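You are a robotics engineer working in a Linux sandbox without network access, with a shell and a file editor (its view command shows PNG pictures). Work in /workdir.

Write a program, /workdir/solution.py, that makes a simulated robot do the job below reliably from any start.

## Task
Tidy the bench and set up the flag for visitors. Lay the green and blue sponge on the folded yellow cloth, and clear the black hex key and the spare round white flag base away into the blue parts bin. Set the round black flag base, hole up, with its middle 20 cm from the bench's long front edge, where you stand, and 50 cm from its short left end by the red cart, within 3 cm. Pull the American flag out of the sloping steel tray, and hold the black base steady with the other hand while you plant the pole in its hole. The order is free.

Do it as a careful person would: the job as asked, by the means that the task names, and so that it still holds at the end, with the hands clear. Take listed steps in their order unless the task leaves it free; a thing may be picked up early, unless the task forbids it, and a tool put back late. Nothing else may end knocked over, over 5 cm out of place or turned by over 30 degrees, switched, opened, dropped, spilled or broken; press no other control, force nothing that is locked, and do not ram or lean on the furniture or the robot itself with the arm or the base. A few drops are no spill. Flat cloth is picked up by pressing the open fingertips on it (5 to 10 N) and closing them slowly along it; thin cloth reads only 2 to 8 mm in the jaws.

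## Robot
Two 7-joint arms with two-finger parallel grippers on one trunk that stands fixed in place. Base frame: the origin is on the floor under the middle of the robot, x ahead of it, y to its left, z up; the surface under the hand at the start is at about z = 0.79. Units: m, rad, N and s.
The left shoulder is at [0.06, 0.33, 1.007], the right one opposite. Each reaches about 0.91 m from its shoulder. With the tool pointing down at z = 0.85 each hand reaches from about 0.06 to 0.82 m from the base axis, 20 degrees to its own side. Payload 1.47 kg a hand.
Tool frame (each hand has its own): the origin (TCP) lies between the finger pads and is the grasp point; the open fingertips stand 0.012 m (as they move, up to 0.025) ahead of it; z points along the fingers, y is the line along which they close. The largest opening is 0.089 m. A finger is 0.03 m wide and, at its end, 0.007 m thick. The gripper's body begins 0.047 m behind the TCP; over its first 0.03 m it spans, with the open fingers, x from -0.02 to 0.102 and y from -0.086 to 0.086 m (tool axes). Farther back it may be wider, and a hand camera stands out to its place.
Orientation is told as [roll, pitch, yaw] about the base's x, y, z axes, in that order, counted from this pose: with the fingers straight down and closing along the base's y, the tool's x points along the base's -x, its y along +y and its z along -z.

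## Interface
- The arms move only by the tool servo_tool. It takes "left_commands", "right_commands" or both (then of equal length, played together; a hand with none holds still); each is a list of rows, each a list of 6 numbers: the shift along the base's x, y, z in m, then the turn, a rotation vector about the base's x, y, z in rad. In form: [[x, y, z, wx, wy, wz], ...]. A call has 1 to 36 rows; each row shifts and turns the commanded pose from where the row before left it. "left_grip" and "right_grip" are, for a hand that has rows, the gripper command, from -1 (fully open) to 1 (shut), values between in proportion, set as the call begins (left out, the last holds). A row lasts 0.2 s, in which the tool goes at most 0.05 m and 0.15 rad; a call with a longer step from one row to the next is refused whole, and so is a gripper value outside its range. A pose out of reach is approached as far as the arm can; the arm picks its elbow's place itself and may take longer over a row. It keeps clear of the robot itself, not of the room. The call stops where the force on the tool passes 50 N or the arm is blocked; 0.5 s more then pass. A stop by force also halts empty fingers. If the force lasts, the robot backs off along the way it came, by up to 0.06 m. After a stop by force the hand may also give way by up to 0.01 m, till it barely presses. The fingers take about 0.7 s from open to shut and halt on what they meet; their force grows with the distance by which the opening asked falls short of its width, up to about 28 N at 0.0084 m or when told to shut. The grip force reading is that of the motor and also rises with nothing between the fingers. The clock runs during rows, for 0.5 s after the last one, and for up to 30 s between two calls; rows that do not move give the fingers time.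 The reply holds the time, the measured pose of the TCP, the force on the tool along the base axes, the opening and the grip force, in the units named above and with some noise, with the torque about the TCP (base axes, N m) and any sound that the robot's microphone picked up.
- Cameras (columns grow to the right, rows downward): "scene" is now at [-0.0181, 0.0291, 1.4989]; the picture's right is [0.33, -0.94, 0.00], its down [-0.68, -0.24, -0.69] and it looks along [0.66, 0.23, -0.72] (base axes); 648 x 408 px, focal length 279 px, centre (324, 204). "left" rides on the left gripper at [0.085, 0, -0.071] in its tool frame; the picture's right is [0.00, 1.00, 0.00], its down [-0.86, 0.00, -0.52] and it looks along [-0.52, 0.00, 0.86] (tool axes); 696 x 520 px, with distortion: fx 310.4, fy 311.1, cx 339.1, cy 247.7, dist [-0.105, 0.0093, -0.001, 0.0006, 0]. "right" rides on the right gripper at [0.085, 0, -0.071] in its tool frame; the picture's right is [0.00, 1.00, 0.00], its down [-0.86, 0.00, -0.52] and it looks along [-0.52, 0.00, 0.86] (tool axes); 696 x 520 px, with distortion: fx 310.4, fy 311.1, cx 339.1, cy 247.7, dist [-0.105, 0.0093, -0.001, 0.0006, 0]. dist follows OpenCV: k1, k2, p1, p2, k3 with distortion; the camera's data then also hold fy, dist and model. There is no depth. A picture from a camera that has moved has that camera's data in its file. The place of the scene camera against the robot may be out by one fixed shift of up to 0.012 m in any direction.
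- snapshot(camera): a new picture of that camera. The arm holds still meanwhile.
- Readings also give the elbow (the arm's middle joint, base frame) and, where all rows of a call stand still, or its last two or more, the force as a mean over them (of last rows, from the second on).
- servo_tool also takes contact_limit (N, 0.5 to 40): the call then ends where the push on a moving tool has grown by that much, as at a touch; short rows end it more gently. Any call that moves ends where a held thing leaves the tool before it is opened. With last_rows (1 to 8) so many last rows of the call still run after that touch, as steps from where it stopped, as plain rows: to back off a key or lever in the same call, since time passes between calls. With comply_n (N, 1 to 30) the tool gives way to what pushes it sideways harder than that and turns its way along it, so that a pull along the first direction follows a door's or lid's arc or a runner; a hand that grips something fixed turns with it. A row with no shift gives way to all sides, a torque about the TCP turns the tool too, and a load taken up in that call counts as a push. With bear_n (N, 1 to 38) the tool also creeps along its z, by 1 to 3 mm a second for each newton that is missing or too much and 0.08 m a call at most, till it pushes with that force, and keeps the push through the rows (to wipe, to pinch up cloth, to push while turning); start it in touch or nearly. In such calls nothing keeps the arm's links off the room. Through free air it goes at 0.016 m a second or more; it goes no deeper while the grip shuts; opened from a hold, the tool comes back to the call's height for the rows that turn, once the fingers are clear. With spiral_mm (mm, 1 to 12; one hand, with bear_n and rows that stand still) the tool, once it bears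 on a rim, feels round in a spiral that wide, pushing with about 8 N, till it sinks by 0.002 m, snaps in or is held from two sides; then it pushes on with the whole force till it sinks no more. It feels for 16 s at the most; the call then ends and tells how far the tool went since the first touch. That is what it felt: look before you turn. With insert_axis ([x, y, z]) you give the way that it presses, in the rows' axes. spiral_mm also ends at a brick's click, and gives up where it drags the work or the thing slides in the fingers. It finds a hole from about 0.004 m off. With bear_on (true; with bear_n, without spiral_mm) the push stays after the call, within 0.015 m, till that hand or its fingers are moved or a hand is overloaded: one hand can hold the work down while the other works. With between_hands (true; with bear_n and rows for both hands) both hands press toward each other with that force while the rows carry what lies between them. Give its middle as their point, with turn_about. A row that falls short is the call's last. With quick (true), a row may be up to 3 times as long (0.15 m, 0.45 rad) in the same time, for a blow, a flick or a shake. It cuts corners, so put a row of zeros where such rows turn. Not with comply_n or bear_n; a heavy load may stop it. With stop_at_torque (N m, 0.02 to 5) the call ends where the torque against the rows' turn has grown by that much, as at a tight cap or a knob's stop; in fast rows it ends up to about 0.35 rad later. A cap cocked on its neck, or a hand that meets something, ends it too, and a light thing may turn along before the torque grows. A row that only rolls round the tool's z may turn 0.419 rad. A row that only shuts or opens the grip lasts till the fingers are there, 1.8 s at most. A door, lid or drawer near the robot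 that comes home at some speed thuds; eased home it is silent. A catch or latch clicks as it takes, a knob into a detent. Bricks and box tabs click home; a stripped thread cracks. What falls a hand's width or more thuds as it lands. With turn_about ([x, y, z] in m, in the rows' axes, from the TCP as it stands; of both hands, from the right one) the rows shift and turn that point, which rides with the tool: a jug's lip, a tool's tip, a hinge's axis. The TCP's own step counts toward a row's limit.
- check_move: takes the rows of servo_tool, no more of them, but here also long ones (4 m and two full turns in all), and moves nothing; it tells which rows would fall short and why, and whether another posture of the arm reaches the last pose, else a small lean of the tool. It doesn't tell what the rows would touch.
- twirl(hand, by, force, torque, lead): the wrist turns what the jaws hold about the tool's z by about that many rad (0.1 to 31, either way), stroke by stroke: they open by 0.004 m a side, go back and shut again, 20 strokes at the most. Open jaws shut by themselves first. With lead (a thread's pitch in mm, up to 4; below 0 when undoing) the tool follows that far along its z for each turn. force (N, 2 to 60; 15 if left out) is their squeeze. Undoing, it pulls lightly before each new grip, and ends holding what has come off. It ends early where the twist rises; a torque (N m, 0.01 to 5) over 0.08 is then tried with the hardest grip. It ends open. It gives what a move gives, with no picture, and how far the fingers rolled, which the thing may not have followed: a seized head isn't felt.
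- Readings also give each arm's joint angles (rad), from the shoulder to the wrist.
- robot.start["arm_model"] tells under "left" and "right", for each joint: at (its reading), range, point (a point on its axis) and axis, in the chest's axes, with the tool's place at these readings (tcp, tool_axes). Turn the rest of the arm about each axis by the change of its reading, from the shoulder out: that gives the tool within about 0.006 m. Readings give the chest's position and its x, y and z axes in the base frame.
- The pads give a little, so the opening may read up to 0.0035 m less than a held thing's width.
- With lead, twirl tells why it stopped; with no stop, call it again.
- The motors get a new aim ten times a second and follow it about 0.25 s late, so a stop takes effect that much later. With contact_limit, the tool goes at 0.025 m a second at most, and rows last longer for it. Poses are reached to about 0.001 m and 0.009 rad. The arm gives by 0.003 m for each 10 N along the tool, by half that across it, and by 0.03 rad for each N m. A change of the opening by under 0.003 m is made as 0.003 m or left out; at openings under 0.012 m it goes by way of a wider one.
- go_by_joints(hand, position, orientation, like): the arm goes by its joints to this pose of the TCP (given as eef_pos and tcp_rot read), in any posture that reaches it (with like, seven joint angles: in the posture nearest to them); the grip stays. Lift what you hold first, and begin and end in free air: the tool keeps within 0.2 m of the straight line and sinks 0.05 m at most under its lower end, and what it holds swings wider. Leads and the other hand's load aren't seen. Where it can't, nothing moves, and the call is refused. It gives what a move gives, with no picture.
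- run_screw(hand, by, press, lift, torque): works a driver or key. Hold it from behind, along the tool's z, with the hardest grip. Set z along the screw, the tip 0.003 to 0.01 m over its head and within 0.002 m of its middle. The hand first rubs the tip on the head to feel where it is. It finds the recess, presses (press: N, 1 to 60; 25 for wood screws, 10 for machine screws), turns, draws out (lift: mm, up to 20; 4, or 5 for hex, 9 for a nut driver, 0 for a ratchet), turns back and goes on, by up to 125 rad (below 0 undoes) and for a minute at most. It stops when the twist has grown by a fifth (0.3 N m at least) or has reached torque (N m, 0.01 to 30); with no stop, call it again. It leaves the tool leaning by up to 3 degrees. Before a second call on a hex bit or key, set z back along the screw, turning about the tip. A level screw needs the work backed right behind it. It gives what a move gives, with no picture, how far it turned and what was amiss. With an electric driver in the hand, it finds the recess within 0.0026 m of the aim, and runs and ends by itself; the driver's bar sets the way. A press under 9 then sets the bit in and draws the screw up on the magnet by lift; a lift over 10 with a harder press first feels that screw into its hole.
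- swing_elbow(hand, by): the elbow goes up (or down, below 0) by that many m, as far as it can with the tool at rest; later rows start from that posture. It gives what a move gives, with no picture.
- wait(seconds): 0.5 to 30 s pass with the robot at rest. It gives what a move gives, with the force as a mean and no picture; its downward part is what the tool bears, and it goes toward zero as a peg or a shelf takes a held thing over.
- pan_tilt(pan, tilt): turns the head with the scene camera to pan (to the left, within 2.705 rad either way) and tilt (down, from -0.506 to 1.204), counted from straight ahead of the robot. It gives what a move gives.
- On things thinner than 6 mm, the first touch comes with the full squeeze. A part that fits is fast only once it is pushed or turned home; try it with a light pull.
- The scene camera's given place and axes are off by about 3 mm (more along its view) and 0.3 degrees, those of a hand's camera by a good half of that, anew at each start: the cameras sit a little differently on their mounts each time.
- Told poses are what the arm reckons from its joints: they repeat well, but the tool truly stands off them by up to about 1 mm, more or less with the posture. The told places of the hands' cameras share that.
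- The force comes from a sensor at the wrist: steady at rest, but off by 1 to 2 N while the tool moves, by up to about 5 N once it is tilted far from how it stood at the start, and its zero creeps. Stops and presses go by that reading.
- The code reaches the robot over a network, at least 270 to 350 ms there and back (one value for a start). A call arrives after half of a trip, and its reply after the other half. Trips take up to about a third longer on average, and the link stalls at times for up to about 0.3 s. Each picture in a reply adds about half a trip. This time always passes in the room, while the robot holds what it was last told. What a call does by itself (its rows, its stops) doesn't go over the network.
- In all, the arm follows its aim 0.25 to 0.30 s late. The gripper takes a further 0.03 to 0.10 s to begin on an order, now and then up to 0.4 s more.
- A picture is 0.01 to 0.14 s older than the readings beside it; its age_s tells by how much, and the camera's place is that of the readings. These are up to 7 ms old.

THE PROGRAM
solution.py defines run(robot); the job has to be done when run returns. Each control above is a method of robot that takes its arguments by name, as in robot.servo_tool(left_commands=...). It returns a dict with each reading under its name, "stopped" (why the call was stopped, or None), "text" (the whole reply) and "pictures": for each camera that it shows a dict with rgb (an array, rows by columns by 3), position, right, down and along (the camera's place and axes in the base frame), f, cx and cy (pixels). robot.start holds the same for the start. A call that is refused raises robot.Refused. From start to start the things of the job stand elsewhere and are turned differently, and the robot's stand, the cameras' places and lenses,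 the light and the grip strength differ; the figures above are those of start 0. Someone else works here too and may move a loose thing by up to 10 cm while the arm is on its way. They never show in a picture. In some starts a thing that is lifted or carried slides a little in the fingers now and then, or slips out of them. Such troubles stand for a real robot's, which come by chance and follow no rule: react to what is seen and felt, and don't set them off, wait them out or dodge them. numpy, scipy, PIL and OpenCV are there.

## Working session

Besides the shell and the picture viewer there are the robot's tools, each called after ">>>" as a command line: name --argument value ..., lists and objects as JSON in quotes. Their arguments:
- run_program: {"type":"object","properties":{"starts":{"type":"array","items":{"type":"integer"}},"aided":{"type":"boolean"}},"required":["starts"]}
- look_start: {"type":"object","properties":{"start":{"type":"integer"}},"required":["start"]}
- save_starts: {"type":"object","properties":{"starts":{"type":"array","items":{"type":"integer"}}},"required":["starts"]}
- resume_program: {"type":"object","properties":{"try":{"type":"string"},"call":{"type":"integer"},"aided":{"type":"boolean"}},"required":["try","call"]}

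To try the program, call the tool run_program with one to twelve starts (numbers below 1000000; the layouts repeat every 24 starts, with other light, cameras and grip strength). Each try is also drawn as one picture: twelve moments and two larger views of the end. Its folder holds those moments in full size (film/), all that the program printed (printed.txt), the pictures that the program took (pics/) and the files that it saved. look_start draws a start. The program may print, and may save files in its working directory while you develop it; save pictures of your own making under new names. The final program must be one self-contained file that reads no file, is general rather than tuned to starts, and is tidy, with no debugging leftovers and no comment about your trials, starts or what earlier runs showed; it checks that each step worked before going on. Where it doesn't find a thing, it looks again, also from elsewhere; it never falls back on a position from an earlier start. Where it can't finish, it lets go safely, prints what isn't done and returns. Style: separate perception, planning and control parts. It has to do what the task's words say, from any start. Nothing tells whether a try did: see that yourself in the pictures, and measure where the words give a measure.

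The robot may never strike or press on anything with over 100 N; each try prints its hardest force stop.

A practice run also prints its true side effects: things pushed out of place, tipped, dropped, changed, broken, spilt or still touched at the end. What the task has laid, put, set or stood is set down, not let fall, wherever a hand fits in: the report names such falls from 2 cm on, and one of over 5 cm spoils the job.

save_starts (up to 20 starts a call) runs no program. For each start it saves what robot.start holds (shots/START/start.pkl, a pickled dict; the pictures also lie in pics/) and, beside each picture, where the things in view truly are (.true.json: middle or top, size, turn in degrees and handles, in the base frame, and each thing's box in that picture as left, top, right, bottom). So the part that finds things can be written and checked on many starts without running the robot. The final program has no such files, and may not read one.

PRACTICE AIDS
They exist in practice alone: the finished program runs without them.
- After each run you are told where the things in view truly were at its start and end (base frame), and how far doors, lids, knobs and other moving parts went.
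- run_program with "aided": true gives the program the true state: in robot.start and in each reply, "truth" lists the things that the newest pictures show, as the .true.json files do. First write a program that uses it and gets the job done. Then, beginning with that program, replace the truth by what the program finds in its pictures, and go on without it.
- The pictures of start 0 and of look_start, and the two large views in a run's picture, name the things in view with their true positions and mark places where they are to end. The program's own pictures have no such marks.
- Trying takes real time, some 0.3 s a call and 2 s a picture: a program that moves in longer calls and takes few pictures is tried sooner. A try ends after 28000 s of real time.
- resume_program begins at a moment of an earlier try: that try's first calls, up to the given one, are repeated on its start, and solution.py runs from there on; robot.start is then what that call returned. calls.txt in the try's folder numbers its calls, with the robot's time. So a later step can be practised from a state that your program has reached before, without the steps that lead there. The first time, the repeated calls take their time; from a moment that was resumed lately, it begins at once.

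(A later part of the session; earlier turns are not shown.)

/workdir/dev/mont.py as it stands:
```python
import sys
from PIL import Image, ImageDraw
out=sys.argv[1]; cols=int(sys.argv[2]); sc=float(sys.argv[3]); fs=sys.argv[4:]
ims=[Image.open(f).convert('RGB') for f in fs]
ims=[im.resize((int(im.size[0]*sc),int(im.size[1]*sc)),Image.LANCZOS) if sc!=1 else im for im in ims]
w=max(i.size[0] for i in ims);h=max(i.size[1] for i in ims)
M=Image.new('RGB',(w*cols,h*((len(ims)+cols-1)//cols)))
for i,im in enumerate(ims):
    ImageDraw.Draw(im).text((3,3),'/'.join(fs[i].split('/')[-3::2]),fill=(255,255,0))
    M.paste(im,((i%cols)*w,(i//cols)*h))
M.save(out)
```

```bash
cd /workdir; grep -n "PLAN steady\|PLAN plant" runs/079_start3{78,83}/log.txt | cut -c1-250; cat dev/show.py | head -30; python3 dev/show.py 079 378 0.6 3 130 138 151 154 156 168
```

```text
runs/079_start378/log.txt:183:[113] PLAN steady right  cost 0.17 [0.4675 0.0725 0.837 ] z [-0.63  0.37 -0.68] x [ 0.59 -0.34 -0.73] back [ 0.0476 -0.0275  0.08  ] q [0.39 0.87 0.06 1.03 0.61 1.75 0.92]
runs/079_start378/log.txt:184:[113] PLAN plant left  cost 0.62 [0.4649 0.0815 0.9049] z [ 0.   -0.74 -0.67] x [ 0.01  0.67 -0.74] back [-0.     0.085  0.085] q [ 0.3  -0.16 -0.27  2.31  0.89  1.15  1.14]
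runs/079_start378/log.txt:435:[280] PLAN steady right  cost 0.2 [0.4659 0.0712 0.837 ] z [-0.25  0.69 -0.68] x [ 0.23 -0.64 -0.73] back [ 0.0188 -0.0517  0.08  ] q [0.38 0.31 0.03 1.95 0.96 1.08 1.06]
runs/079_start378/log.txt:436:[280] PLAN plant left  cost 3.26 [0.4411 0.0786 0.9049] z [ 0.73 -0.13 -0.67] x [-0.66  0.11 -0.74] back [-0.0837  0.0148  0.085 ] q [ 0.95 -0.72 -0.12  2.83 -1.13  0.61 -1.65]
runs/079_start383/log.txt:164:[102] PLAN steady right  cost 0.15 [ 0.5182 -0.1749  0.837 ] z [-0.63  0.37 -0.68] x [ 0.59 -0.34 -0.73] back [ 0.0476 -0.0275  0.08  ] q [0.04 0.85 0.   1.03 0.43 1.96 0.58]
runs/079_start383/log.txt:165:[102] PLAN plant left  cost 0.44 [ 0.5154 -0.1649  0.905 ] z [ 0.   -0.74 -0.67] x [ 0.01  0.67 -0.74] back [-0.     0.085  0.085] q [0.35 0.22 0.22 1.92 1.01 0.78 1.44]
runs/079_start383/log.txt:339:[215] PLAN steady right  cost 0.17 [ 0.5171 -0.176   0.837 ] z [-0.37  0.63 -0.68] x [ 0.34 -0.59 -0.73] back [ 0.0275 -0.0476  0.08  ] q [-0.04  0.48 -0.05  1.65  0.66  1.57  0.75]
runs/079_start383/log.txt:340:[215] PLAN plant left  cost 2.44 [ 0.5267 -0.1531  0.9054] z [-0.37 -0.64 -0.67] x [ 0.35  0.57 -0.74] back [0.0425 0.0736 0.085 ] q [ 0.63  0.72 -0.38  1.16  1.06  1.58  1.19]
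runs/079_start383/log.txt:349:[221] PLAN steady right  cost 0.17 [ 0.5304 -0.185   0.837 ] z [-0.37  0.63 -0.68] x [ 0.34 -0.59 -0.73] back [ 0.0275 -0.0476  0.08  ] q [-0.07  0.53 -0.03  1.58  0.65  1.6   0.76]
runs/079_start383/log.txt:350:[221] PLAN plant left  cost 0.2 [ 0.5399 -0.1621  0.9054] z [-0.37 -0.64 -0.67] x [ 0.35  0.57 -0.74] back [0.0425 0.0736 0.085 ] q [ 0.59  0.8  -0.35  1.04  1.06  1.59  1.23]
# montage of a run's pictures by call number: show.py RUN scale cols n1 n2 ...
import sys,glob,re,subprocess
run=glob.glob(f'/workdir/runs/{int(sys.argv[1]):03d}_*')
run=[r for r in run if len(run)==1 or r.endswith('start'+sys.argv[2])][0]; args=sys.argv[3:] if len(glob.glob(f'/workdir/runs/{int(sys.argv[1]):03d}_*'))>1 else sys.argv[2:]
states=sorted(glob.glob(f'{run}/state_*.pkl')); pics=[p for p in sorted(glob.glob(f'{run}/pics/*.png'),key=lambda p:int(p.split('/')[-1].split('_')[0])) if not p.split('/')[-1].startswith('000')]
pics=pics[len(pics)-len(states):]; m={int(re.findall(r'(\d+)\.pkl',s)[0]):p for s,p in zip(states,pics)}
fs=[m[int(n)] for n in args[2:]]; print(fs)
subprocess.run(['python3','/workdir/dev/mont.py','/tmp/m.png',args[1],args[0]]+fs)
['/workdir/runs/079_start378/pics/161_right.png', '/workdir/runs/079_start378/pics/169_right.png', '/workdir/runs/079_start378/pics/184_left.png', '/workdir/runs/079_start378/pics/187_right.png', '/workdir/runs/079_start378/pics/189_right.png', '/workdir/runs/079_start378/pics/203_right.png']
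```

View /tmp/m.png

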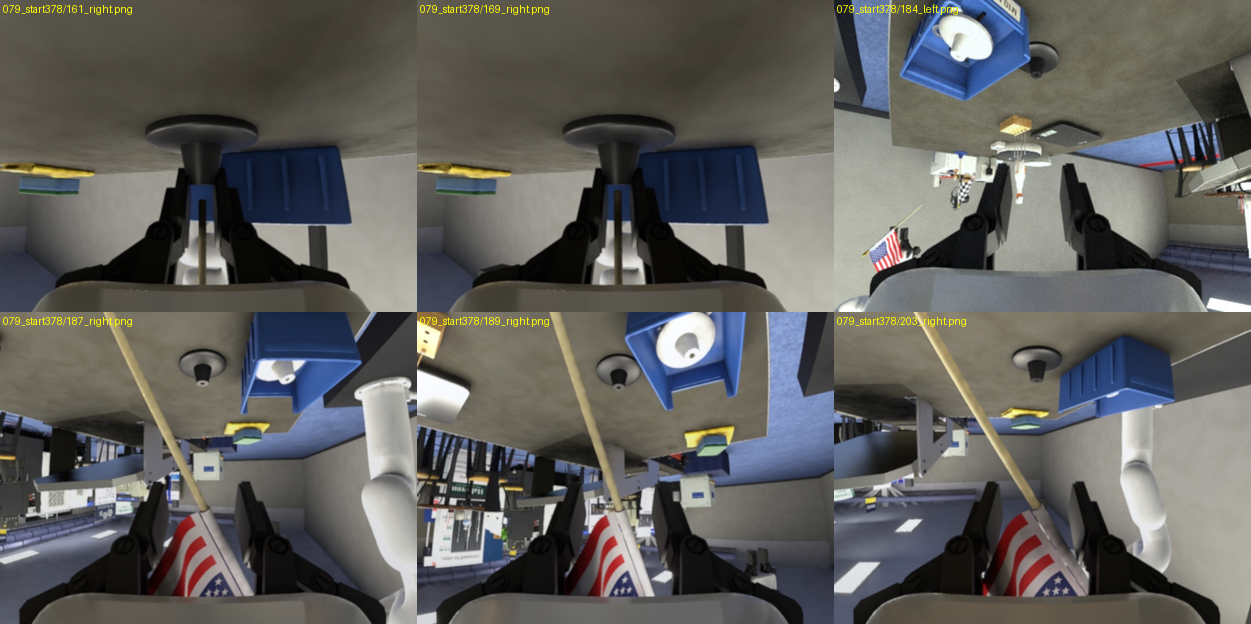

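```bash
cd /workdir; cat src/p3_planning.py | sed -n 1,380p
```

```text
# ======================================================================================
# Planning
# ======================================================================================

FULL_STRETCH, FULL_FOLD = 0.722, 2.92
DRAG = 0.07
ALL_ROUND = np.arange(12) * np.pi / 6


class Arm:
    """Kinematics of one arm, for many postures at once."""

    def __init__(self, start, side):
        model = start["arm_model"][side]
        chest, axes = np.array(start["chest position"]), np.array(start["chest axes"])
        self.side = side
        self.rest = np.array(model["at"])
        self.low, self.high = np.array(model["range"]).T
        self.points = np.array(model["point"]) @ axes + chest
        self.axes = unit(np.array(model["axis"]) @ axes)
        self.cross = np.cross(np.eye(3), self.axes[:, None, :])
        self.tcp = np.array(model["tcp"]) @ axes + chest
        self.tool = Rotation.from_matrix((np.array(model["tool_axes"]) @ axes).T).as_matrix()
        self.shoulder, upper, elbow, wrist = self.points[1:5]
        forearm = self.axes[4] * np.sign(self.axes[4] @ (elbow - wrist))
        flange = self.tcp + self.tool[:, 2] * ((wrist - self.tcp) @ self.tool[:, 2])
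        hull = [(1, (self.shoulder + upper) / 2, 0.115), (2, upper, 0.08), (2, elbow, 0.115)]
        hull += [(3, wrist + forearm * d, r) for d, r in
                 ((0.30, 0.10), (0.24, 0.07), (0.18, 0.06), (0.12, 0.065), (0.06, 0.08))]
        hull += [(4, wrist, 0.088), (5, (wrist + flange) / 2 + self.tool[:, 2] * 0.02, 0.062),
                 (5, flange, 0.055), (5, flange + self.tool[:, 2] * 0.04, 0.047)]
        self.hull_links, self.hull_points, self.hull_radii = (np.array(part) for part in zip(*hull))

    def links(self, q):
        rotation, shift = np.tile(np.eye(3), (len(q), 1, 1)), np.zeros((len(q), 3))
        rotations, shifts = [], []
        for i, k in enumerate(self.cross):
            angle = (q[:, i] - self.rest[i])[:, None, None]
            joint = np.eye(3) + np.sin(angle) * k + (1 - np.cos(angle)) * (k @ k)
            shift = shift + np.einsum("nij,nj->ni", rotation, self.points[i] - joint @ self.points[i])
            rotation = rotation @ joint
            rotations.append(rotation)
            shifts.append(shift)
        return np.stack(rotations, 1), np.stack(shifts, 1)

    def pose(self, q):
        rotations, shifts = self.links(np.atleast_2d(q))
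        return rotations[:, 6] @ self.tcp + shifts[:, 6], rotations[:, 6] @ self.tool

    def jacobian(self, q):
        rotations, shifts = self.links(q)
        point = rotations[:, 6] @ self.tcp + shifts[:, 6]
        axes = np.einsum("nkij,kj->nki", rotations, self.axes)
        pivots = np.einsum("nkij,kj->nki", rotations, self.points) + shifts
        columns = np.concatenate([np.cross(axes, point[:, None] - pivots), axes], 2)
        return point, rotations[:, 6] @ self.tool, columns.transpose(0, 2, 1)

    def spheres(self, q):
        rotations, shifts = self.links(np.atleast_2d(q))
        centres = np.einsum("nkij,kj->nki", rotations[:, self.hull_links], self.hull_points)
        centres += shifts[:, self.hull_links]
        return np.concatenate([centres, np.broadcast_to(self.hull_radii[:, None], (*centres.shape[:2], 1))], 2)

    def solve(self, points, axes, seeds, steps=12, free_roll=False):
        """Postures near the seeds that reach the poses, and which of them do."""
        q = np.array(seeds, float)
        for _ in range(steps):
            point, rotation, jacobian = self.jacobian(q)
            error = np.c_[points - point, turn_between(rotation, axes)]
            damped = jacobian @ jacobian.transpose(0, 2, 1) + 2e-4 * np.eye(6)
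            change = np.einsum("nji,nj->ni", jacobian, np.linalg.solve(damped, error[..., None])[..., 0])
            q += change * np.minimum(1, 0.35 / (np.abs(change).max(1, keepdims=True) + 1e-9))
            q[:, :6] = np.clip(q[:, :6], self.low[:6], self.high[:6])
        if free_roll:
            q[:, 6] = wrap(q[:, 6])
        inside = (np.minimum(q - self.low, self.high - q).min(1) > 0.06) & (q[:, 3] < FULL_FOLD)
        return q, inside & (np.linalg.norm(error, axis=1) < 0.001)

    def seeds(self, points, axes, swivel):
        """Elbow-up postures that point toward the poses, the elbow swung aside by swivel."""
        to = points - self.shoulder
        q = np.tile([0.0, 0.2, -swivel, 1.5, 0.0, 1.1, 0.0], (len(points), 1))
        q[:, 0] = np.arctan2(to[:, 1], to[:, 0]) * self.axes[0, 2] + 0.7 * swivel
        _, rotation, jacobian = self.jacobian(q)
        tilt = np.array([align(a, b) for a, b in zip(rotation[:, :, 2], axes[:, :, 2])])
        roll = np.einsum("ni,ni->n", turn_between(tilt @ rotation, axes),
                         np.einsum("nij,nj->ni", tilt, jacobian[:, 3:, 6]))
        q[:, 6] = roll
        return q

    def stretch(self, points, axes):
        """How far from the shoulder the wrist would be at these poses."""
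        return np.linalg.norm(points - 0.247 * axes[..., 2] - self.shoulder, axis=-1)

    def strain(self, q):
        """Cost of postures near a joint's end, near a singularity or with the elbow swung far."""
        room = np.minimum(q - self.low, self.high - q)
        agility = np.linalg.svd(self.jacobian(q)[2], compute_uv=False)[:, -1]
        return (4 * np.maximum(0.35 - room, 0).sum(1) + 30 * np.maximum(0.07 - agility, 0)
                + 0.15 * np.abs(q[:, 2]) + 0.04 * np.abs(q[:, 4]) + 0.02 * np.abs(q[:, 6]))


class Room:
    """Obstacles: convex solids, as their half spaces, and spheres."""

    def __init__(self, solids, spheres):
        most = max(len(planes) for planes in solids)
        self.planes = np.array([np.resize(planes, (most, 4)) for planes in solids], np.float32)
        self.spheres = np.reshape(spheres, (-1, 4)).astype(np.float32)

    def each_gap(self, spheres):
        """For each set of spheres, the gap to each solid and to the nearest of the room's spheres."""
        gaps = []
        for chunk in np.array_split(spheres.astype(np.float32), 1 + len(spheres) // 100):
            centres = chunk[..., :3].reshape(-1, 3)
            heights = centres @ self.planes[..., :3].reshape(-1, 3).T + self.planes[..., 3].ravel()
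            distances = heights.reshape(len(centres), len(self.planes), -1).max(2)
            if len(self.spheres):
                squares = ((centres ** 2).sum(1)[:, None] + (self.spheres[:, :3] ** 2).sum(1)
                           - 2 * centres @ self.spheres[:, :3].T)
                distances = np.c_[distances, (np.sqrt(np.abs(squares)) - self.spheres[:, 3]).min(1)]
            gaps.append((distances.reshape(*chunk.shape[:2], -1) - chunk[..., 3:]).min(1))
        return np.concatenate(gaps)

    def gaps(self, spheres):
        return self.each_gap(spheres).min(1)

    def blocks(self, eyes, target):
        """Which lines of sight to the target an obstacle cuts."""
        along = np.linspace(0.1, 0.9, 25)[None, :, None]
        line = eyes[:, None] + along * (target - eyes[:, None])
        return self.gaps(np.concatenate([line, np.full((*line.shape[:2], 1), 0.004)], 2)) < 0


@dataclass
class Hand:
    """How a hand is set: its opening, and the spheres of what it holds in the tool's frame."""
    opening: float
    load: np.ndarray = field(default_factory=lambda: np.zeros((0, 4)))

    def spheres(self, points, axes):
        """The palm's spheres, the fingers' and the load's, at many poses."""
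        def placed(local):
            centres = np.einsum("nij,kj->nki", axes, local[:, :3]) + points[:, None]
            return np.concatenate([centres, np.broadcast_to(local[:, 3:], (*centres.shape[:2], 1))], 2)
        return placed(palm_spheres(self.opening)), placed(np.vstack([finger_spheres(self.opening), self.load]))

    def gaps(self, room, points, axes, working=False):
        """Least gap at each pose. At work, the fingers and the load may be down on the bench."""
        palm, ends = self.spheres(points, axes)
        everything = np.concatenate([palm, ends], 1)
        low = palm if working else everything
        return np.minimum(room.gaps(everything), (low[..., 2] - low[..., 3]).min(1) - BENCH_Z)


def whole_arm(arm, hand, joints, point, axes):
    """The spheres of an arm with its hand and load."""
    palm, ends = hand.spheres(point[None], axes[None])
    return np.vstack([arm.spheres(joints)[0], palm[0], ends[0]])


@dataclass
class Stance:
    """A working pose of a hand, the way back from it, and the posture at the end of that way."""
    point: np.ndarray
    axes: np.ndarray
    back: np.ndarray
    cost: float = 0.0
    target: object = None
    working_joints: np.ndarray = None
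    joints: np.ndarray = None

    def is_like(self, other):
        return np.abs(self.axes - other.axes).max() < 0.12 and np.abs(self.point - other.point).max() < 0.012


def crowding(gaps, wanted):
    return 3 * (np.maximum(wanted - gaps, 0) / wanted) ** 2


def settle(arm, hand, room, options, thorough=False, near=None, keep=90):
    """The options that the arm can take without touching anything, the best first.
    With a posture `near`, those count as better that the joints reach from there by a short way."""
    if not options:
        return []
    points, axes, backs, costs = (np.array([getattr(o, k) for o in options]) for k in ("point", "axes", "back", "cost"))
    gaps = np.min([hand.gaps(room, points + t * backs, axes, True) for t in (0, 0.15, 0.3, 0.5, 0.75)], 0)
    gaps = np.minimum(gaps, hand.gaps(room, points + backs, axes) - 0.005)
    stretch = arm.stretch(points, axes)
    costs = costs + crowding(gaps, 0.02)
    usable = np.flatnonzero((gaps > 0.001) & (stretch < FULL_STRETCH))
    usable = usable[np.argsort((costs + 25 * np.maximum(stretch - 0.68, 0))[usable])]
    stances = []
    for first in range(0, min(len(usable), 4 * keep), keep):
        batch = usable[first:first + keep]
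        seeds = [arm.seeds(points[batch], axes[batch], swivel) for swivel in (0.0, 0.7, -0.7, 1.4)]
        if near is not None:
            seeds += [np.tile(near + twist * np.array([0, 0, 0, 0, 1, 0, -1]), (len(batch), 1)) for twist in (0, -1, 1)]
        index = np.tile(batch, len(seeds))
        working, good = arm.solve(points[index], axes[index], np.vstack(seeds), 25, free_roll=True)
        index, working = index[good], working[good]
        if not len(index):
            continue
        middle, good = arm.solve(points[index] + backs[index] / 2, axes[index], working, 8)
        above, also = arm.solve(points[index] + backs[index], axes[index], middle, 8)
        link_gaps = np.min([room.gaps(arm.spheres(q)[:, 1:]) for q in (working, middle, above)], 0)
        total = costs[index] + np.maximum(arm.strain(working), arm.strain(above)) + crowding(link_gaps, 0.03)
        if near is not None:
            total += 0.7 * np.abs(above - near).max(1)
        for k in np.flatnonzero(good & also & (link_gaps > 0)):
            stances.append(replace(options[index[k]], cost=total[k], working_joints=working[k], joints=above[k]))
        if stances and not thorough and min(s.cost for s in stances) < costs[batch].max() + 0.5:
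            break
    return sorted(stances, key=lambda stance: stance.cost)


def distinct(stances):
    """The first of each group of stances that are much alike."""
    kept = []
    for stance in stances:
        if not any(stance.is_like(other) for other in kept):
            kept.append(stance)
    return kept


def parking_joints(arm):
    """A posture in which the hand waits high up, out to its own side."""
    outward = np.sign(arm.shoulder[1])
    points = np.array([arm.shoulder + (0.27, 0.24 * outward, 0.15)])
    axes = tool_axes(np.pi + 0.7 * outward)[None]
    return arm.solve(points, axes, arm.seeds(points, axes, 0.0), 30, free_roll=True)[0][0]


def posture_gaps(arm, hand, room, q):
    """For each posture, the gap to each obstacle and to the bench. The links' spheres are generous."""
    spheres = np.concatenate([arm.spheres(q)[:, 1:] - (0, 0, 0, 0.01), *hand.spheres(*arm.pose(q))], 1)
    return np.c_[room.each_gap(spheres), (spheres[..., 2] - spheres[..., 3]).min(1) - BENCH_Z]


def find_path(arm, hand, room, start, goal, passed):
    """Postures from start to goal between which the joints may run straight; None if there are none.
    An obstacle that is near at one end may be near on the way from it. Postures that the arm has passed serve again."""

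    def free(a, b, gap_a, gap_b, margin):
        count = 3 + int(np.abs(b - a).max() / 0.025)
        q = np.linspace(a, b, count)
        points = arm.pose(q)[0]
        run = np.r_[0, np.cumsum(np.linalg.norm(np.diff(points, axis=0), axis=1))][:, None]
        wanted = np.minimum(margin, np.minimum(gap_a + 0.1 * run, gap_b + 0.1 * (run[-1] - run)) - 0.003)
        return bool(np.all(posture_gaps(arm, hand, room, q) >= wanted))

    def waypoints(scatter):
        blends = np.linspace(start, goal, 5)
        if scatter:
            blends = np.repeat(blends, 3, 0) + np.random.default_rng(0).normal(0, scatter, (15, 7))
        points, axes = arm.pose(blends)
        inward = unit((arm.shoulder - points) * (1, 1, 0))
        shifts = list(itertools.product((0.0, 0.07, 0.16, 0.3), (0.0, 0.1, 0.22)))
        targets = np.vstack([points + UP * rise + inward * pull for rise, pull in shifts])
        q, good = arm.solve(targets, np.tile(axes, (len(shifts), 1, 1)), np.tile(blends, (len(shifts), 1)), 20)
        return q[good]

    def search(nodes, margin):
        nodes = np.vstack([start, goal, nodes])
        gaps = posture_gaps(arm, hand, room, nodes)
        usable = [i for i in range(1, len(nodes)) if i == 1 or gaps[i].min() > margin]
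        weights = np.array([1, 1, 0.5, 0.8, 0.3, 0.4, 0.2])
        spans = np.linalg.norm((nodes[:, None] - nodes[None]) * weights, axis=2) + 0.3
        queue = [(spans[0, i] + spans[i, 1] * (i != 1), spans[0, i], i, (0,)) for i in usable]
        heapq.heapify(queue)
        reached = {0}
        for _ in range(600):
            while queue and queue[0][2] in reached:
                heapq.heappop(queue)
            if not queue:
                break
            _, length, i, trail = heapq.heappop(queue)
            if not free(nodes[trail[-1]], nodes[i], gaps[trail[-1]], gaps[i], margin):
                continue
            if i == 1:
                return [nodes[k] for k in trail + (1,)]
            reached.add(i)
            for k in usable:
                if k not in reached:
                    cost = length + spans[i, k]
                    heapq.heappush(queue, (cost + spans[k, 1] * (k != 1), cost, k, trail + (i,)))
        return None

    if free(start, goal, *posture_gaps(arm, hand, room, np.array([start, goal])), 0.035):
        return [start, goal]
    for scatter, margin in ((0, 0.035), (0, 0.02), (0.35, 0.015)):
        path = search(np.vstack([waypoints(scatter), *passed]), margin)
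        if path:
            return path
    return None


def split_path(arm, path):
    """The same path in hops along which the tool keeps near a straight line."""
    hops = []
    for a, b in zip(path, path[1:]):
        points = arm.pose(np.linspace(a, b, 15))[0]
        stray = np.linalg.norm(points - np.linspace(points[0], points[-1], 15), axis=1).max()
        if stray > 0.12 or points[:, 2].min() < points[[0, -1], 2].min() - 0.03:
            hops += split_path(arm, [a, (a + b) / 2, b])
        else:
            hops.append(b)
    return hops


def cheapest_way(costs, first, is_last):
    """The cheapest chain of neighbouring cells through a grid of costs; None if there is none."""
    open_cells = {cell: cost for cell, cost in np.ndenumerate(costs) if np.isfinite(cost) and cell != first}
    queue = [(0.0, (first,))]
    while queue:
        total, trail = heapq.heappop(queue)
        if len(trail) > 1 and is_last(trail[-1]):
            return trail[1:]
        for cell in itertools.product(*((i - 1, i, i + 1) for i in trail[-1])):
            if cell in open_cells:
                length = sum(a != b for a, b in zip(cell, trail[-1])) ** 0.5
                heapq.heappush(queue, (total + open_cells.pop(cell) + length, trail + (cell,)))
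    return None


def low_route(arm, hand, room, bench, start, setting, floor):
    """Points and axes that take a load from the start to over a setting, round or over what stands between,
    close above the bench and away from its edges. At the height `floor` the load would rest on the bench."""
    (point, axes), cell, middle = start, 0.015, 7
    run, spin = (setting.point - point) * (1, 1, 0), turn_between(axes, setting.axes)
    shares = np.linspace(0, 1, 2 + int(max(np.linalg.norm(run) / cell, np.linalg.norm(spin) / 0.1)))
    asides, rises = np.arange(-middle, middle + 1) * cell, np.arange(2, 10) * cell
    points = (np.r_[point[:2], floor] + shares[:, None, None, None] * run
              + asides[:, None, None] * np.cross(UP, unit(run + 1e-9)) + rises[:, None] * UP)
    turned = np.broadcast_to((turn(shares[:, None] * spin) @ axes)[:, None, None], (*points.shape, 3))
    gaps = hand.gaps(room, points.reshape(-1, 3), turned.reshape(-1, 3, 3), True).reshape(points.shape[:3])
    stretch = arm.stretch(points, turned)
    costs = (20 * rises + 2 * np.abs(asides[:, None]) + crowding(gaps, 0.025) + 3 * ~on_top(bench, points, 0.05)
             + 40 * np.maximum(stretch - 0.69, 0))
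    tight = gaps < np.minimum(0.008, 0.15 * np.linalg.norm(points - point, axis=-1) - 0.002)
    costs[tight | (stretch > FULL_STRETCH)] = np.inf
    first = (0, middle, max(int(round((point[2] - floor - rises[0]) / cell)), -1))
    cells = cheapest_way(costs, first, lambda c: c[:2] == (len(shares) - 1, middle)
                         and points[c][2] > setting.point[2] + 0.025)
    return cells and (np.array([points[c] for c in cells]), np.array([turned[c] for c in cells]))


def can_follow(arm, room, joints, points, axes):
    """Whether the arm, from a posture, can take its tool through these poses with its links in the clear."""
    postures = [joints]
    for point, turned in zip(points, axes):
        (posture,), (good,) = arm.solve(point[None], turned[None], postures[-1][None], 6)
        if not good:
            return False
        postures.append(posture)
    dev_log("route ends at", postures[-1].round(2))  #DEV
    return room.gaps(arm.spheres(np.array(postures))[:, 1:]).min() > 0


def way_up(hand, room, point, axes, height):
    """The shift that raises a hand by a height, slanting where something is over or beside it."""
    ways = height * (UP + np.vstack([np.zeros(3), ring(0.7, 0, 8)]))
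    gaps = np.min([hand.gaps(room, point + t * ways, np.tile(axes, (len(ways), 1, 1)), True) - 0.01 * t
                   for t in (0.2, 0.4, 0.7, 1)], 0)
    return ways[np.argmax(np.minimum(gaps, 0.003))]


def pinch(spot, floor, yaw, pitch, roll, width, opening):
    """The pose that shuts the fingertips on `spot`, their lowest corner at the height `floor`."""
    axes = tool_axes(yaw, pitch, roll)
    corners = np.vstack([box((-0.015, 0.015), (-w / 2 - 0.006, w / 2 + 0.006), (fingertip(w),))
                         for w in (width, opening)])
    anchor = axes @ (0.007 * np.clip(pitch / 0.3, -1, 1), 0, fingertip(width) - 0.005)
    return np.r_[spot[:2] - anchor[:2], floor - (corners @ axes.T)[:, 2].min()], axes


def ways_back(axes, rise):
    """Straight up, or at some cost slanting away as the hand leans; for one that leans far, also nearly level."""
    lean = -axes[:, 2] * (1, 1, 0)
    ways = [(UP * rise, 0.0), ((UP + 1.3 * lean) * rise, 0.1), ((0.4 * UP + 1.3 * lean) * rise, 0.4)]
```

```bash
cd /workdir; cat src/p3_planning.py | sed -n 380,707p
```

```text
    ways = [(UP * rise, 0.0), ((UP + 1.3 * lean) * rise, 0.1), ((0.4 * UP + 1.3 * lean) * rise, 0.4)]
    return ways[:1 + np.searchsorted((0.15, 0.6), np.linalg.norm(lean))]


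def pinch_options(spots, floor, yaws, pitches, rolls, width, opening):
    """Stances for each spot (with its cost) and each way of holding the hand; the first pitch is best."""
    options = []
    for (spot, cost), yaw, pitch, roll in itertools.product(spots, yaws, np.radians(pitches), np.radians(rolls)):
        point, axes = pinch(spot, floor, yaw, pitch, roll, width, opening)
        cost += 1.2 * abs(abs(pitch) - np.radians(abs(pitches[0]))) + 0.5 * max(-pitch, 0) + 5 * abs(roll)
        options += [Stance(point, axes, back, cost + extra) for back, extra in ways_back(axes, 0.11)]
    return options


@dataclass
class Jaws:
    """The openings with which a thing is met, squeezed and let go, and the most that it reads when held."""
    meet: float
    squeeze: float
    release: float
    widest: float


def jaws_for(name, place=None):
    if name == "sponge":
        width = place.form[1]
        return Jaws(width + 0.024, 0.55 * width, width + 0.024, width + 0.005)
    return Jaws(0.026, 0.0, 0.018, 0.009) if name in THIN else Jaws(0.05, 0.0, 0.04, 0.03)


def grasp_options(name, place):
    """The stances in which a thing can be taken. The costly ones serve far off and under the tray."""
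    z, opening = place.point[2], jaws_for(name, place).meet
    both_ways = place.yaw + np.array([0, np.pi])
    if name == "sponge":
        length, width, height = place.form
        spots = [(place.to_base((s * length, 0, 0)), 2.5 * abs(s)) for s in (0, -0.17, 0.17)]
        return pinch_options(spots, z + max(0.003, height - 0.03), both_ways,
                             (0, 15, 30, 42, -15, -30, -42, -52), (0, -9, 9, -18, 18), width - 0.01, opening)
    if name == "key":
        spots = [(place.to_base((s, 0, 0)), 20 * abs(s - 0.008)) for s in (0.008, -0.006, 0.02, -0.02, -0.033)]
        short_arm = [(place.to_base((KEY_LONG / 2, place.form * 0.022, 0)), 1.5)]
        steep = (32, 42, -32, -42, -52, -62)
        return (pinch_options(spots, z + 0.001, both_ways, (22, 0, -22, *steep), (0,), KEY_THICK, opening)
                + pinch_options(short_arm, z + 0.001, both_ways + np.pi / 2, steep, (0,), KEY_THICK, opening))
    return pinch_options([(place.point, 0.0)], z + 0.012, np.arange(24) * np.pi / 12,
                         (0, 12, 24, 36, -12, -24, -36, -48), (0,), 0.024, opening)


def load_spheres(name, place):
    """Spheres that fill a thing where it lies."""
    if name == "sponge":
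        size = np.array(place.form)
        radius = size.min() / 2
        axes = [np.linspace(-s / 2 + radius, s / 2 - radius, int(round(s / radius)) - 1) for s in size]
        local = box(*axes) + UP * size[2] / 2
    elif name == "key":
        radius = 0.004
        local = np.array([(a, 0, 0.003) for a in np.linspace(-1, 1, 8) * (KEY_LONG / 2 - 0.002)]
                         + [(KEY_LONG / 2, place.form * b, 0.003) for b in (0.016, KEY_SHORT - 0.003)])
    elif name == "flag":
        radius = 0.004
        local = box(np.linspace(0, POLE_LENGTH, 24) - POLE_GRIP, (0,), (0.003,))
    else:
        radius = 0.005
        local = ring(DISC_RADIUS - radius, 0.004, 12)
    return np.c_[place.to_base(local), np.full(len(local), radius)]


def sponge_drag_options(place, bench, room):
    """Stances that press the shut fingertips on the sponge; each one's target is a free way toward the front."""
    leans = np.radians([(30, 0), (-42, 0), (-52, 0), (-62, 0), (0, 50), (0, -50), (0, 66), (0, -66)])
    options = []
    for aside in (-0.3, 0.0, 0.3, 0.7, 1.1):
        way = -DRAG * heading(bench.yaw + aside)
        passed = np.array([load_spheres("sponge", replace(place, point=place.point + t * way)) for t in (0.5, 1)])
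        if room.gaps(passed).min() > 0.003 and bench.to_local(place.point + way)[0] > 0.25:
            for share, yaw, lean in itertools.product((0.1, 0.3), np.arange(24) * np.pi / 12, leans):
                point, axes = pinch(place.point + share * way, place.point[2] + place.form[2] - 0.007, yaw, *lean, 0, 0)
                options.append(Stance(point, axes, way + UP * 0.02, abs(aside - 0.2) + np.abs(lean).max(), way))
    return free_pushes(options, room)


def toppling_options(place, green, bench, room):
    """Stances from which the shut fingertips push a sponge on edge over, so that its green side comes up."""
    length, thickness, height = place.form
    lying = Place(place.point - green * (thickness + height) / 2, place.yaw, form=(length, height, thickness))
    spheres = load_spheres("sponge", lying)
    if room.gaps(spheres[None])[0] < 0.005 or not on_top(bench, spheres[:, :3], 0.04).all():
        return []
    options = pinch_options([(place.point + 0.045 * green, 0.0)], place.point[2] + height - 0.008, ALL_ROUND,
                            (0, 20, -20), (0,), 0.0, 0.0)
    return free_pushes([replace(option, target=-DRAG * green) for option in options], room)


def free_pushes(options, room):
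    """Those stances from which the shut hand has room to go on by the stance's target."""
    gaps = [Hand(0.0).gaps(room, np.array([o.point + UP * 0.02, o.point + o.target]), np.array([o.axes] * 2), True)
            for o in options]
    return [option for option, gap in zip(options, gaps) if gap.min() > 0.004]


@dataclass
class Hold:
    """A thing in a hand: where it lay, and the pose and the opening with which it was taken."""
    name: str
    place: Place
    point: np.ndarray
    axes: np.ndarray
    width: float = 0.0

    def spheres(self):
        spheres = load_spheres(self.name, self.place)
        return np.c_[(spheres[:, :3] - self.point) @ self.axes, spheres[:, 3]]

    def setting_options(self, targets):
        """Stances that put the thing, as level as it lay, at each place (with its cost)."""
        options = []
        for target, cost in targets:
            spin = turn(UP * (target.yaw - self.place.yaw))
            point = target.point + spin @ (self.point - self.place.point)
            options.append(Stance(point, spin @ self.axes, UP * 0.12, cost, target))
        return options


def turned_every_way(spots):
    return [(Place(spot, yaw), cost) for spot, cost in spots for yaw in np.arange(18) * np.pi / 9]


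def spots_near(point, reach, cost, count=4):
    """The point itself, and at a cost others round it."""
    return [(point, 0.0)] + [(point + step, cost) for step in ring(reach, 0, count)]


def spots_in_bin(name, bin_place):
    if name == "key":
        return [(Place(bin_place.to_base((s, 0, z)), bin_place.yaw + flip), 40 * abs(s) + cost)
                for s in (0, -0.006, 0.006) for flip in (0, np.pi)
                for z, cost in ((0.005, 0.0), (0.011, 0.3), (0.017, 0.6), (0.024, 1.4), (0.034, 5.0), (0.048, 7.0))]
    return [(Place(bin_place.to_base((s, 0, 0.012)), bin_place.yaw + yaw), 10 * abs(s))
            for s in (0, -0.015, 0.015) for yaw in np.arange(24) * np.pi / 12]


def clear_spots(bench, room, middle):
    """The roomiest spots on the bench near the given middle, each with every turn."""
    points = bench.to_base(box(np.arange(0.08, 0.36, 0.03), np.arange(-0.75, -0.2, 0.03), (0,)))
    gaps = room.gaps(np.c_[points + UP * 0.004, np.zeros(len(points))][:, None])
    costs = 20 * np.maximum(0.11 - gaps, 0) + 3 * np.abs(points[:, 1]) + np.linalg.norm(points - middle, axis=1)
    best = []
    for i in np.argsort(costs):
        if len(best) < 10 and all(np.linalg.norm(points[i] - points[k]) > 0.04 for k in best):
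            best.append(i)
    return [(Place(points[i], yaw), costs[i]) for i in best for yaw in np.arange(12) * np.pi / 6]


def follow_thing(name, stance, before, after):
    """A stance carried along with the thing that it is meant for; None if that has moved far."""
    angle = 0.0 if name in ("white", "black") else wrap(after.yaw - before.yaw, np.pi)
    if after.distance(before) > 0.014 or abs(angle) > 0.25:
        return None
    spin = turn(UP * angle)
    return replace(stance, point=after.point + spin @ (stance.point - before.point), axes=spin @ stance.axes)


POLE_OPENING, BASE_OPENING, CLOTH_OPENING = 0.034, 0.046, 0.05
HOVER = 0.06
SLANT = np.radians(48)


def pole_options(pole):
    """Stances that take the bare pole at a slant, the camera below the hand."""
    options = []
    for bearing, slant, (distance, cost) in itertools.product(np.radians(np.arange(-60, 61, 15)), (48, 56),
                                                              ((POLE_GRIP, 0.0), (POLE_GRIP + 0.012, 0.3))):
        axes = align(UP, pole.axis) @ tool_axes(bearing, np.radians(slant))
        options.append(Stance(pole.at(distance) - 0.011 * axes[:, 2], axes, -0.07 * unit(axes[:, 2] * (1, 1, 0.5)),
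                              cost + 0.6 * abs(bearing + 0.15) + 0.02 * (slant - 48)))
    return options


def usual_hold():
    """The pole in the tool's frame, and the tool's axes, as the flag is taken from the tray as a rule."""
    pole = Pole(np.zeros(3), UP, np.array(TRAY_FLY))
    grasp = min(pole_options(pole), key=lambda option: option.cost)
    return pole.into(grasp.point, grasp.axes), grasp.axes


def lifting_options(pole, for_planting):
    """Stances that take a fallen pole from above: so that it sits as one from the tray does, or in any way."""
    yaw, slope = np.arctan2(pole.axis[1], pole.axis[0]), np.degrees(np.arcsin(pole.axis[2]))
    if for_planting:
        shifts, ways = (0, -0.015, 0.015, 0.03), [(yaw, slope - np.array([42, 34, 27]))]
    else:
        pitches = np.array([22, 0, 32, 42, -22, -32, -42])
        shifts, ways = (0.03, 0.01, -0.015, -0.045, -0.07), [(yaw, pitches + slope), (yaw + np.pi, pitches - slope)]
    options = []
    for shift, (bearing, pitches) in itertools.product(shifts, ways):
        spot = pole.at(POLE_GRIP + shift)
        floor = BENCH_Z + 0.001 if spot[2] < BENCH_Z + 0.012 else spot[2] - POLE_RADIUS
        options += pinch_options([(spot, 25 * abs(shift - shifts[0]))], floor, [bearing], pitches, (0,),
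                                 2 * POLE_RADIUS, jaws_for("flag").meet)
    return options


def towing_options(stripes, normal):
    """Stances from which the fingertips go down on the flag's cloth, where that lies on a surface with this normal."""
    tilt, options = align(UP, normal), []
    spots = spots_near(stripes, 0.02, 0.5, 6)
    for rise in (0.0, 0.02, 0.04):
        floor = max(stripes[2] - 0.02 + rise, BENCH_Z + 0.002)
        options += [Stance(stripes + tilt @ (o.point - stripes), tilt @ o.axes, tilt @ o.back, o.cost + 25 * rise)
                    for o in pinch_options(spots, floor, ALL_ROUND, (0, 18, -18, -32, -45), (0,), 0.0, CLOTH_OPENING)]
    return options


def as_lying(held):
    """The hold with which a pole, given in the tool's frame, is laid down level."""
    axis = TOOL_DOWN @ held.axis
    axes = align(axis, unit(axis * (1, 1, 0))) @ TOOL_DOWN
    under = axes @ held.at(POLE_GRIP) - UP * POLE_RADIUS
    under[2] = min(under[2], (box((-0.015, 0.015), (0,), (fingertip(0),)) @ axes.T)[:, 2].min())
    return Hold("flag", Place(under, np.arctan2(axis[1], axis[0])), np.zeros(3), axes)


def sits_well(held):
    """Whether a pole, given in the tool's frame, can be planted as it is held."""
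    return 0.55 < np.arccos(-held.axis[2]) < 1.2 and 0.075 < np.linalg.norm(held.tip) < 0.15


def waiting_options(arm):
    """Stances in which a hand waits with the flag upright, out to its own side."""
    return [Stance(arm.shoulder + (0.5, 0.2 * np.sign(arm.shoulder[1]), 0.17), tool_axes(bearing, SLANT), np.zeros(3))
            for bearing in np.radians(np.arange(-20, 81, 20))]


def steadying_options(place):
    """Stances that hold a base's boss from the side with the fingertips, leaving the hole free."""
    options = []
    for bearing in np.radians(np.arange(-40, 201, 10)):
        point = place.point + UP * 0.047 - 0.003 * heading(bearing)
        axes = tool_axes(bearing, np.radians(47))
        options += [Stance(point, axes, UP * 0.08 - reach * heading(bearing), cost + max(0.35 - bearing, 0), bearing)
                    for reach, cost in ((0.055, 0.0), (0.03, 0.5))]
    return options


def planting_options(held, axes, place, room):
    """Stances with the held pole upright on the floor of the base's hole.
    Those count as better from whose way back the hand's camera sees the base."""
    upright = align(axes @ held.axis, UP) @ axes
    upright = turn(-UP * np.arctan2(upright[1, 2], upright[0, 2])) @ upright
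    options = []
    for bearing in np.radians(np.arange(-160, 61, 10)):
        turned = turn(UP * bearing) @ upright
        point = place.point + UP * (BOSS_HEIGHT - HOLE_DEPTH) - turned @ held.tip
        back = UP * (HOLE_DEPTH + HOVER) - 0.085 * heading(bearing)
        eye = point + back + tool_axes(bearing, SLANT) @ CAMERA_AT
        rim = [place.point - DISC_RADIUS * heading(bearing + aside) for aside in (-1.4, -0.7, 0, 0.7, 1.4)]
        hidden = np.mean([room.blocks(eye[None], spot) for spot in rim])
        options.append(Stance(point, turned, back, 2 * hidden, bearing))
    return options


def room_taken(arm, hand, stance):
    """The spheres of an arm in a stance, and at the end of its way back."""
    return np.vstack([whole_arm(arm, hand, stance.working_joints, stance.point, stance.axes),
                      whole_arm(arm, hand, stance.joints, stance.point + stance.back, stance.axes)])


def pair_up(arms, held, steadyings, plantings):
    """The cost and the stances with which the hands best work together at the base; None if they can't.
    Their cameras must look from different sides, and the flag had better not hang over the right hand."""
    pairs = []
    for steadying, planting in itertools.product(steadyings, plantings):
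        apart = abs(wrap(steadying.target - planting.target))
        draped = -unit(planting.axes @ held.fly * (1, 1, 0)) @ heading(steadying.target)
        if np.radians(75) < apart < np.radians(155):
            pairs.append((steadying.cost + planting.cost + 2 * abs(apart - np.radians(120))
                          + 1.5 * ramp(draped, 0.3, 0.8), steadying, planting))
    best = None
    for cost, steadying, planting in sorted(pairs, key=lambda pair: pair[0]):
        if best and cost > best[0] - 0.1:
            break
        right = room_taken(arms["right"], Hand(BASE_OPENING), steadying)
        left = room_taken(arms["left"], Hand(2 * POLE_RADIUS), planting)
        gap = (np.linalg.norm(right[:, None, :3] - left[:, :3], axis=2) - right[:, 3:] - left[:, 3]).min()
        dev_gap(steadying, planting, cost, gap)  #DEV
        if gap > 0.004 and (best is None or cost + crowding(gap, 0.015) < best[0]):
            best = cost + crowding(gap, 0.015), steadying, planting
    return best


def base_outlook(planting, place, slant):
    """The pose, as high as a planting's way back and at no greater slant, from which the camera sees the base."""
    bearing = np.arctan2(planting.axes[1, 2], planting.axes[0, 2])
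    axes = turn(heading(bearing + np.pi / 2) * max(np.arccos(-planting.axes[2, 2]) - slant, 0)) @ planting.axes
    eye = axes @ CAMERA_AT
    distance = (planting.point + planting.back + eye - place.point)[2] / -axes[2, 2]
    return place.point - distance * axes[:, 2] - eye, axes


class HoleGuess:
    """Where the hole may be, about a first estimate, given the spots at which the pole didn't go in."""

    def __init__(self, spread=0.001, play=0.0006):
        steps = np.arange(-20, 21) * 0.0002
        self.spots = box(steps, steps, (0,))[:, :2]
        self.odds = np.exp(-np.linalg.norm(self.spots, axis=1) / spread)
        self.play = play

    def rule_out(self, spot):
        self.odds *= 1 - 0.85 * np.exp(-(np.linalg.norm(self.spots - spot, axis=1) / self.play) ** 4)

    def best(self):
        side = int(np.sqrt(len(self.odds)))
        return self.spots[np.argmax(cv2.GaussianBlur(self.odds.reshape(side, side), (0, 0), 2))]


def viewing_options(target, distance, bearings, pitches, room):
    """Stances from which the hand's camera sees a point just past the fingertips; the first pitch is best."""
    sight = unit((-0.36, 0, 0.93))
    options = []
    for yaw, pitch, reach in itertools.product(bearings, np.radians(pitches), (1, 0.75)):
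        axes = tool_axes(yaw, pitch)
        point = target - axes @ (CAMERA_AT + sight * distance * reach)
        options.append(Stance(point, axes, np.zeros(3), 0.8 * abs(pitch - np.radians(pitches[0])) + 1 - reach))
    eyes = np.array([o.point + o.axes @ CAMERA_AT for o in options])
    return [o for o, hidden in zip(options, room.blocks(eyes, target + UP * 0.04)) if not hidden]
```

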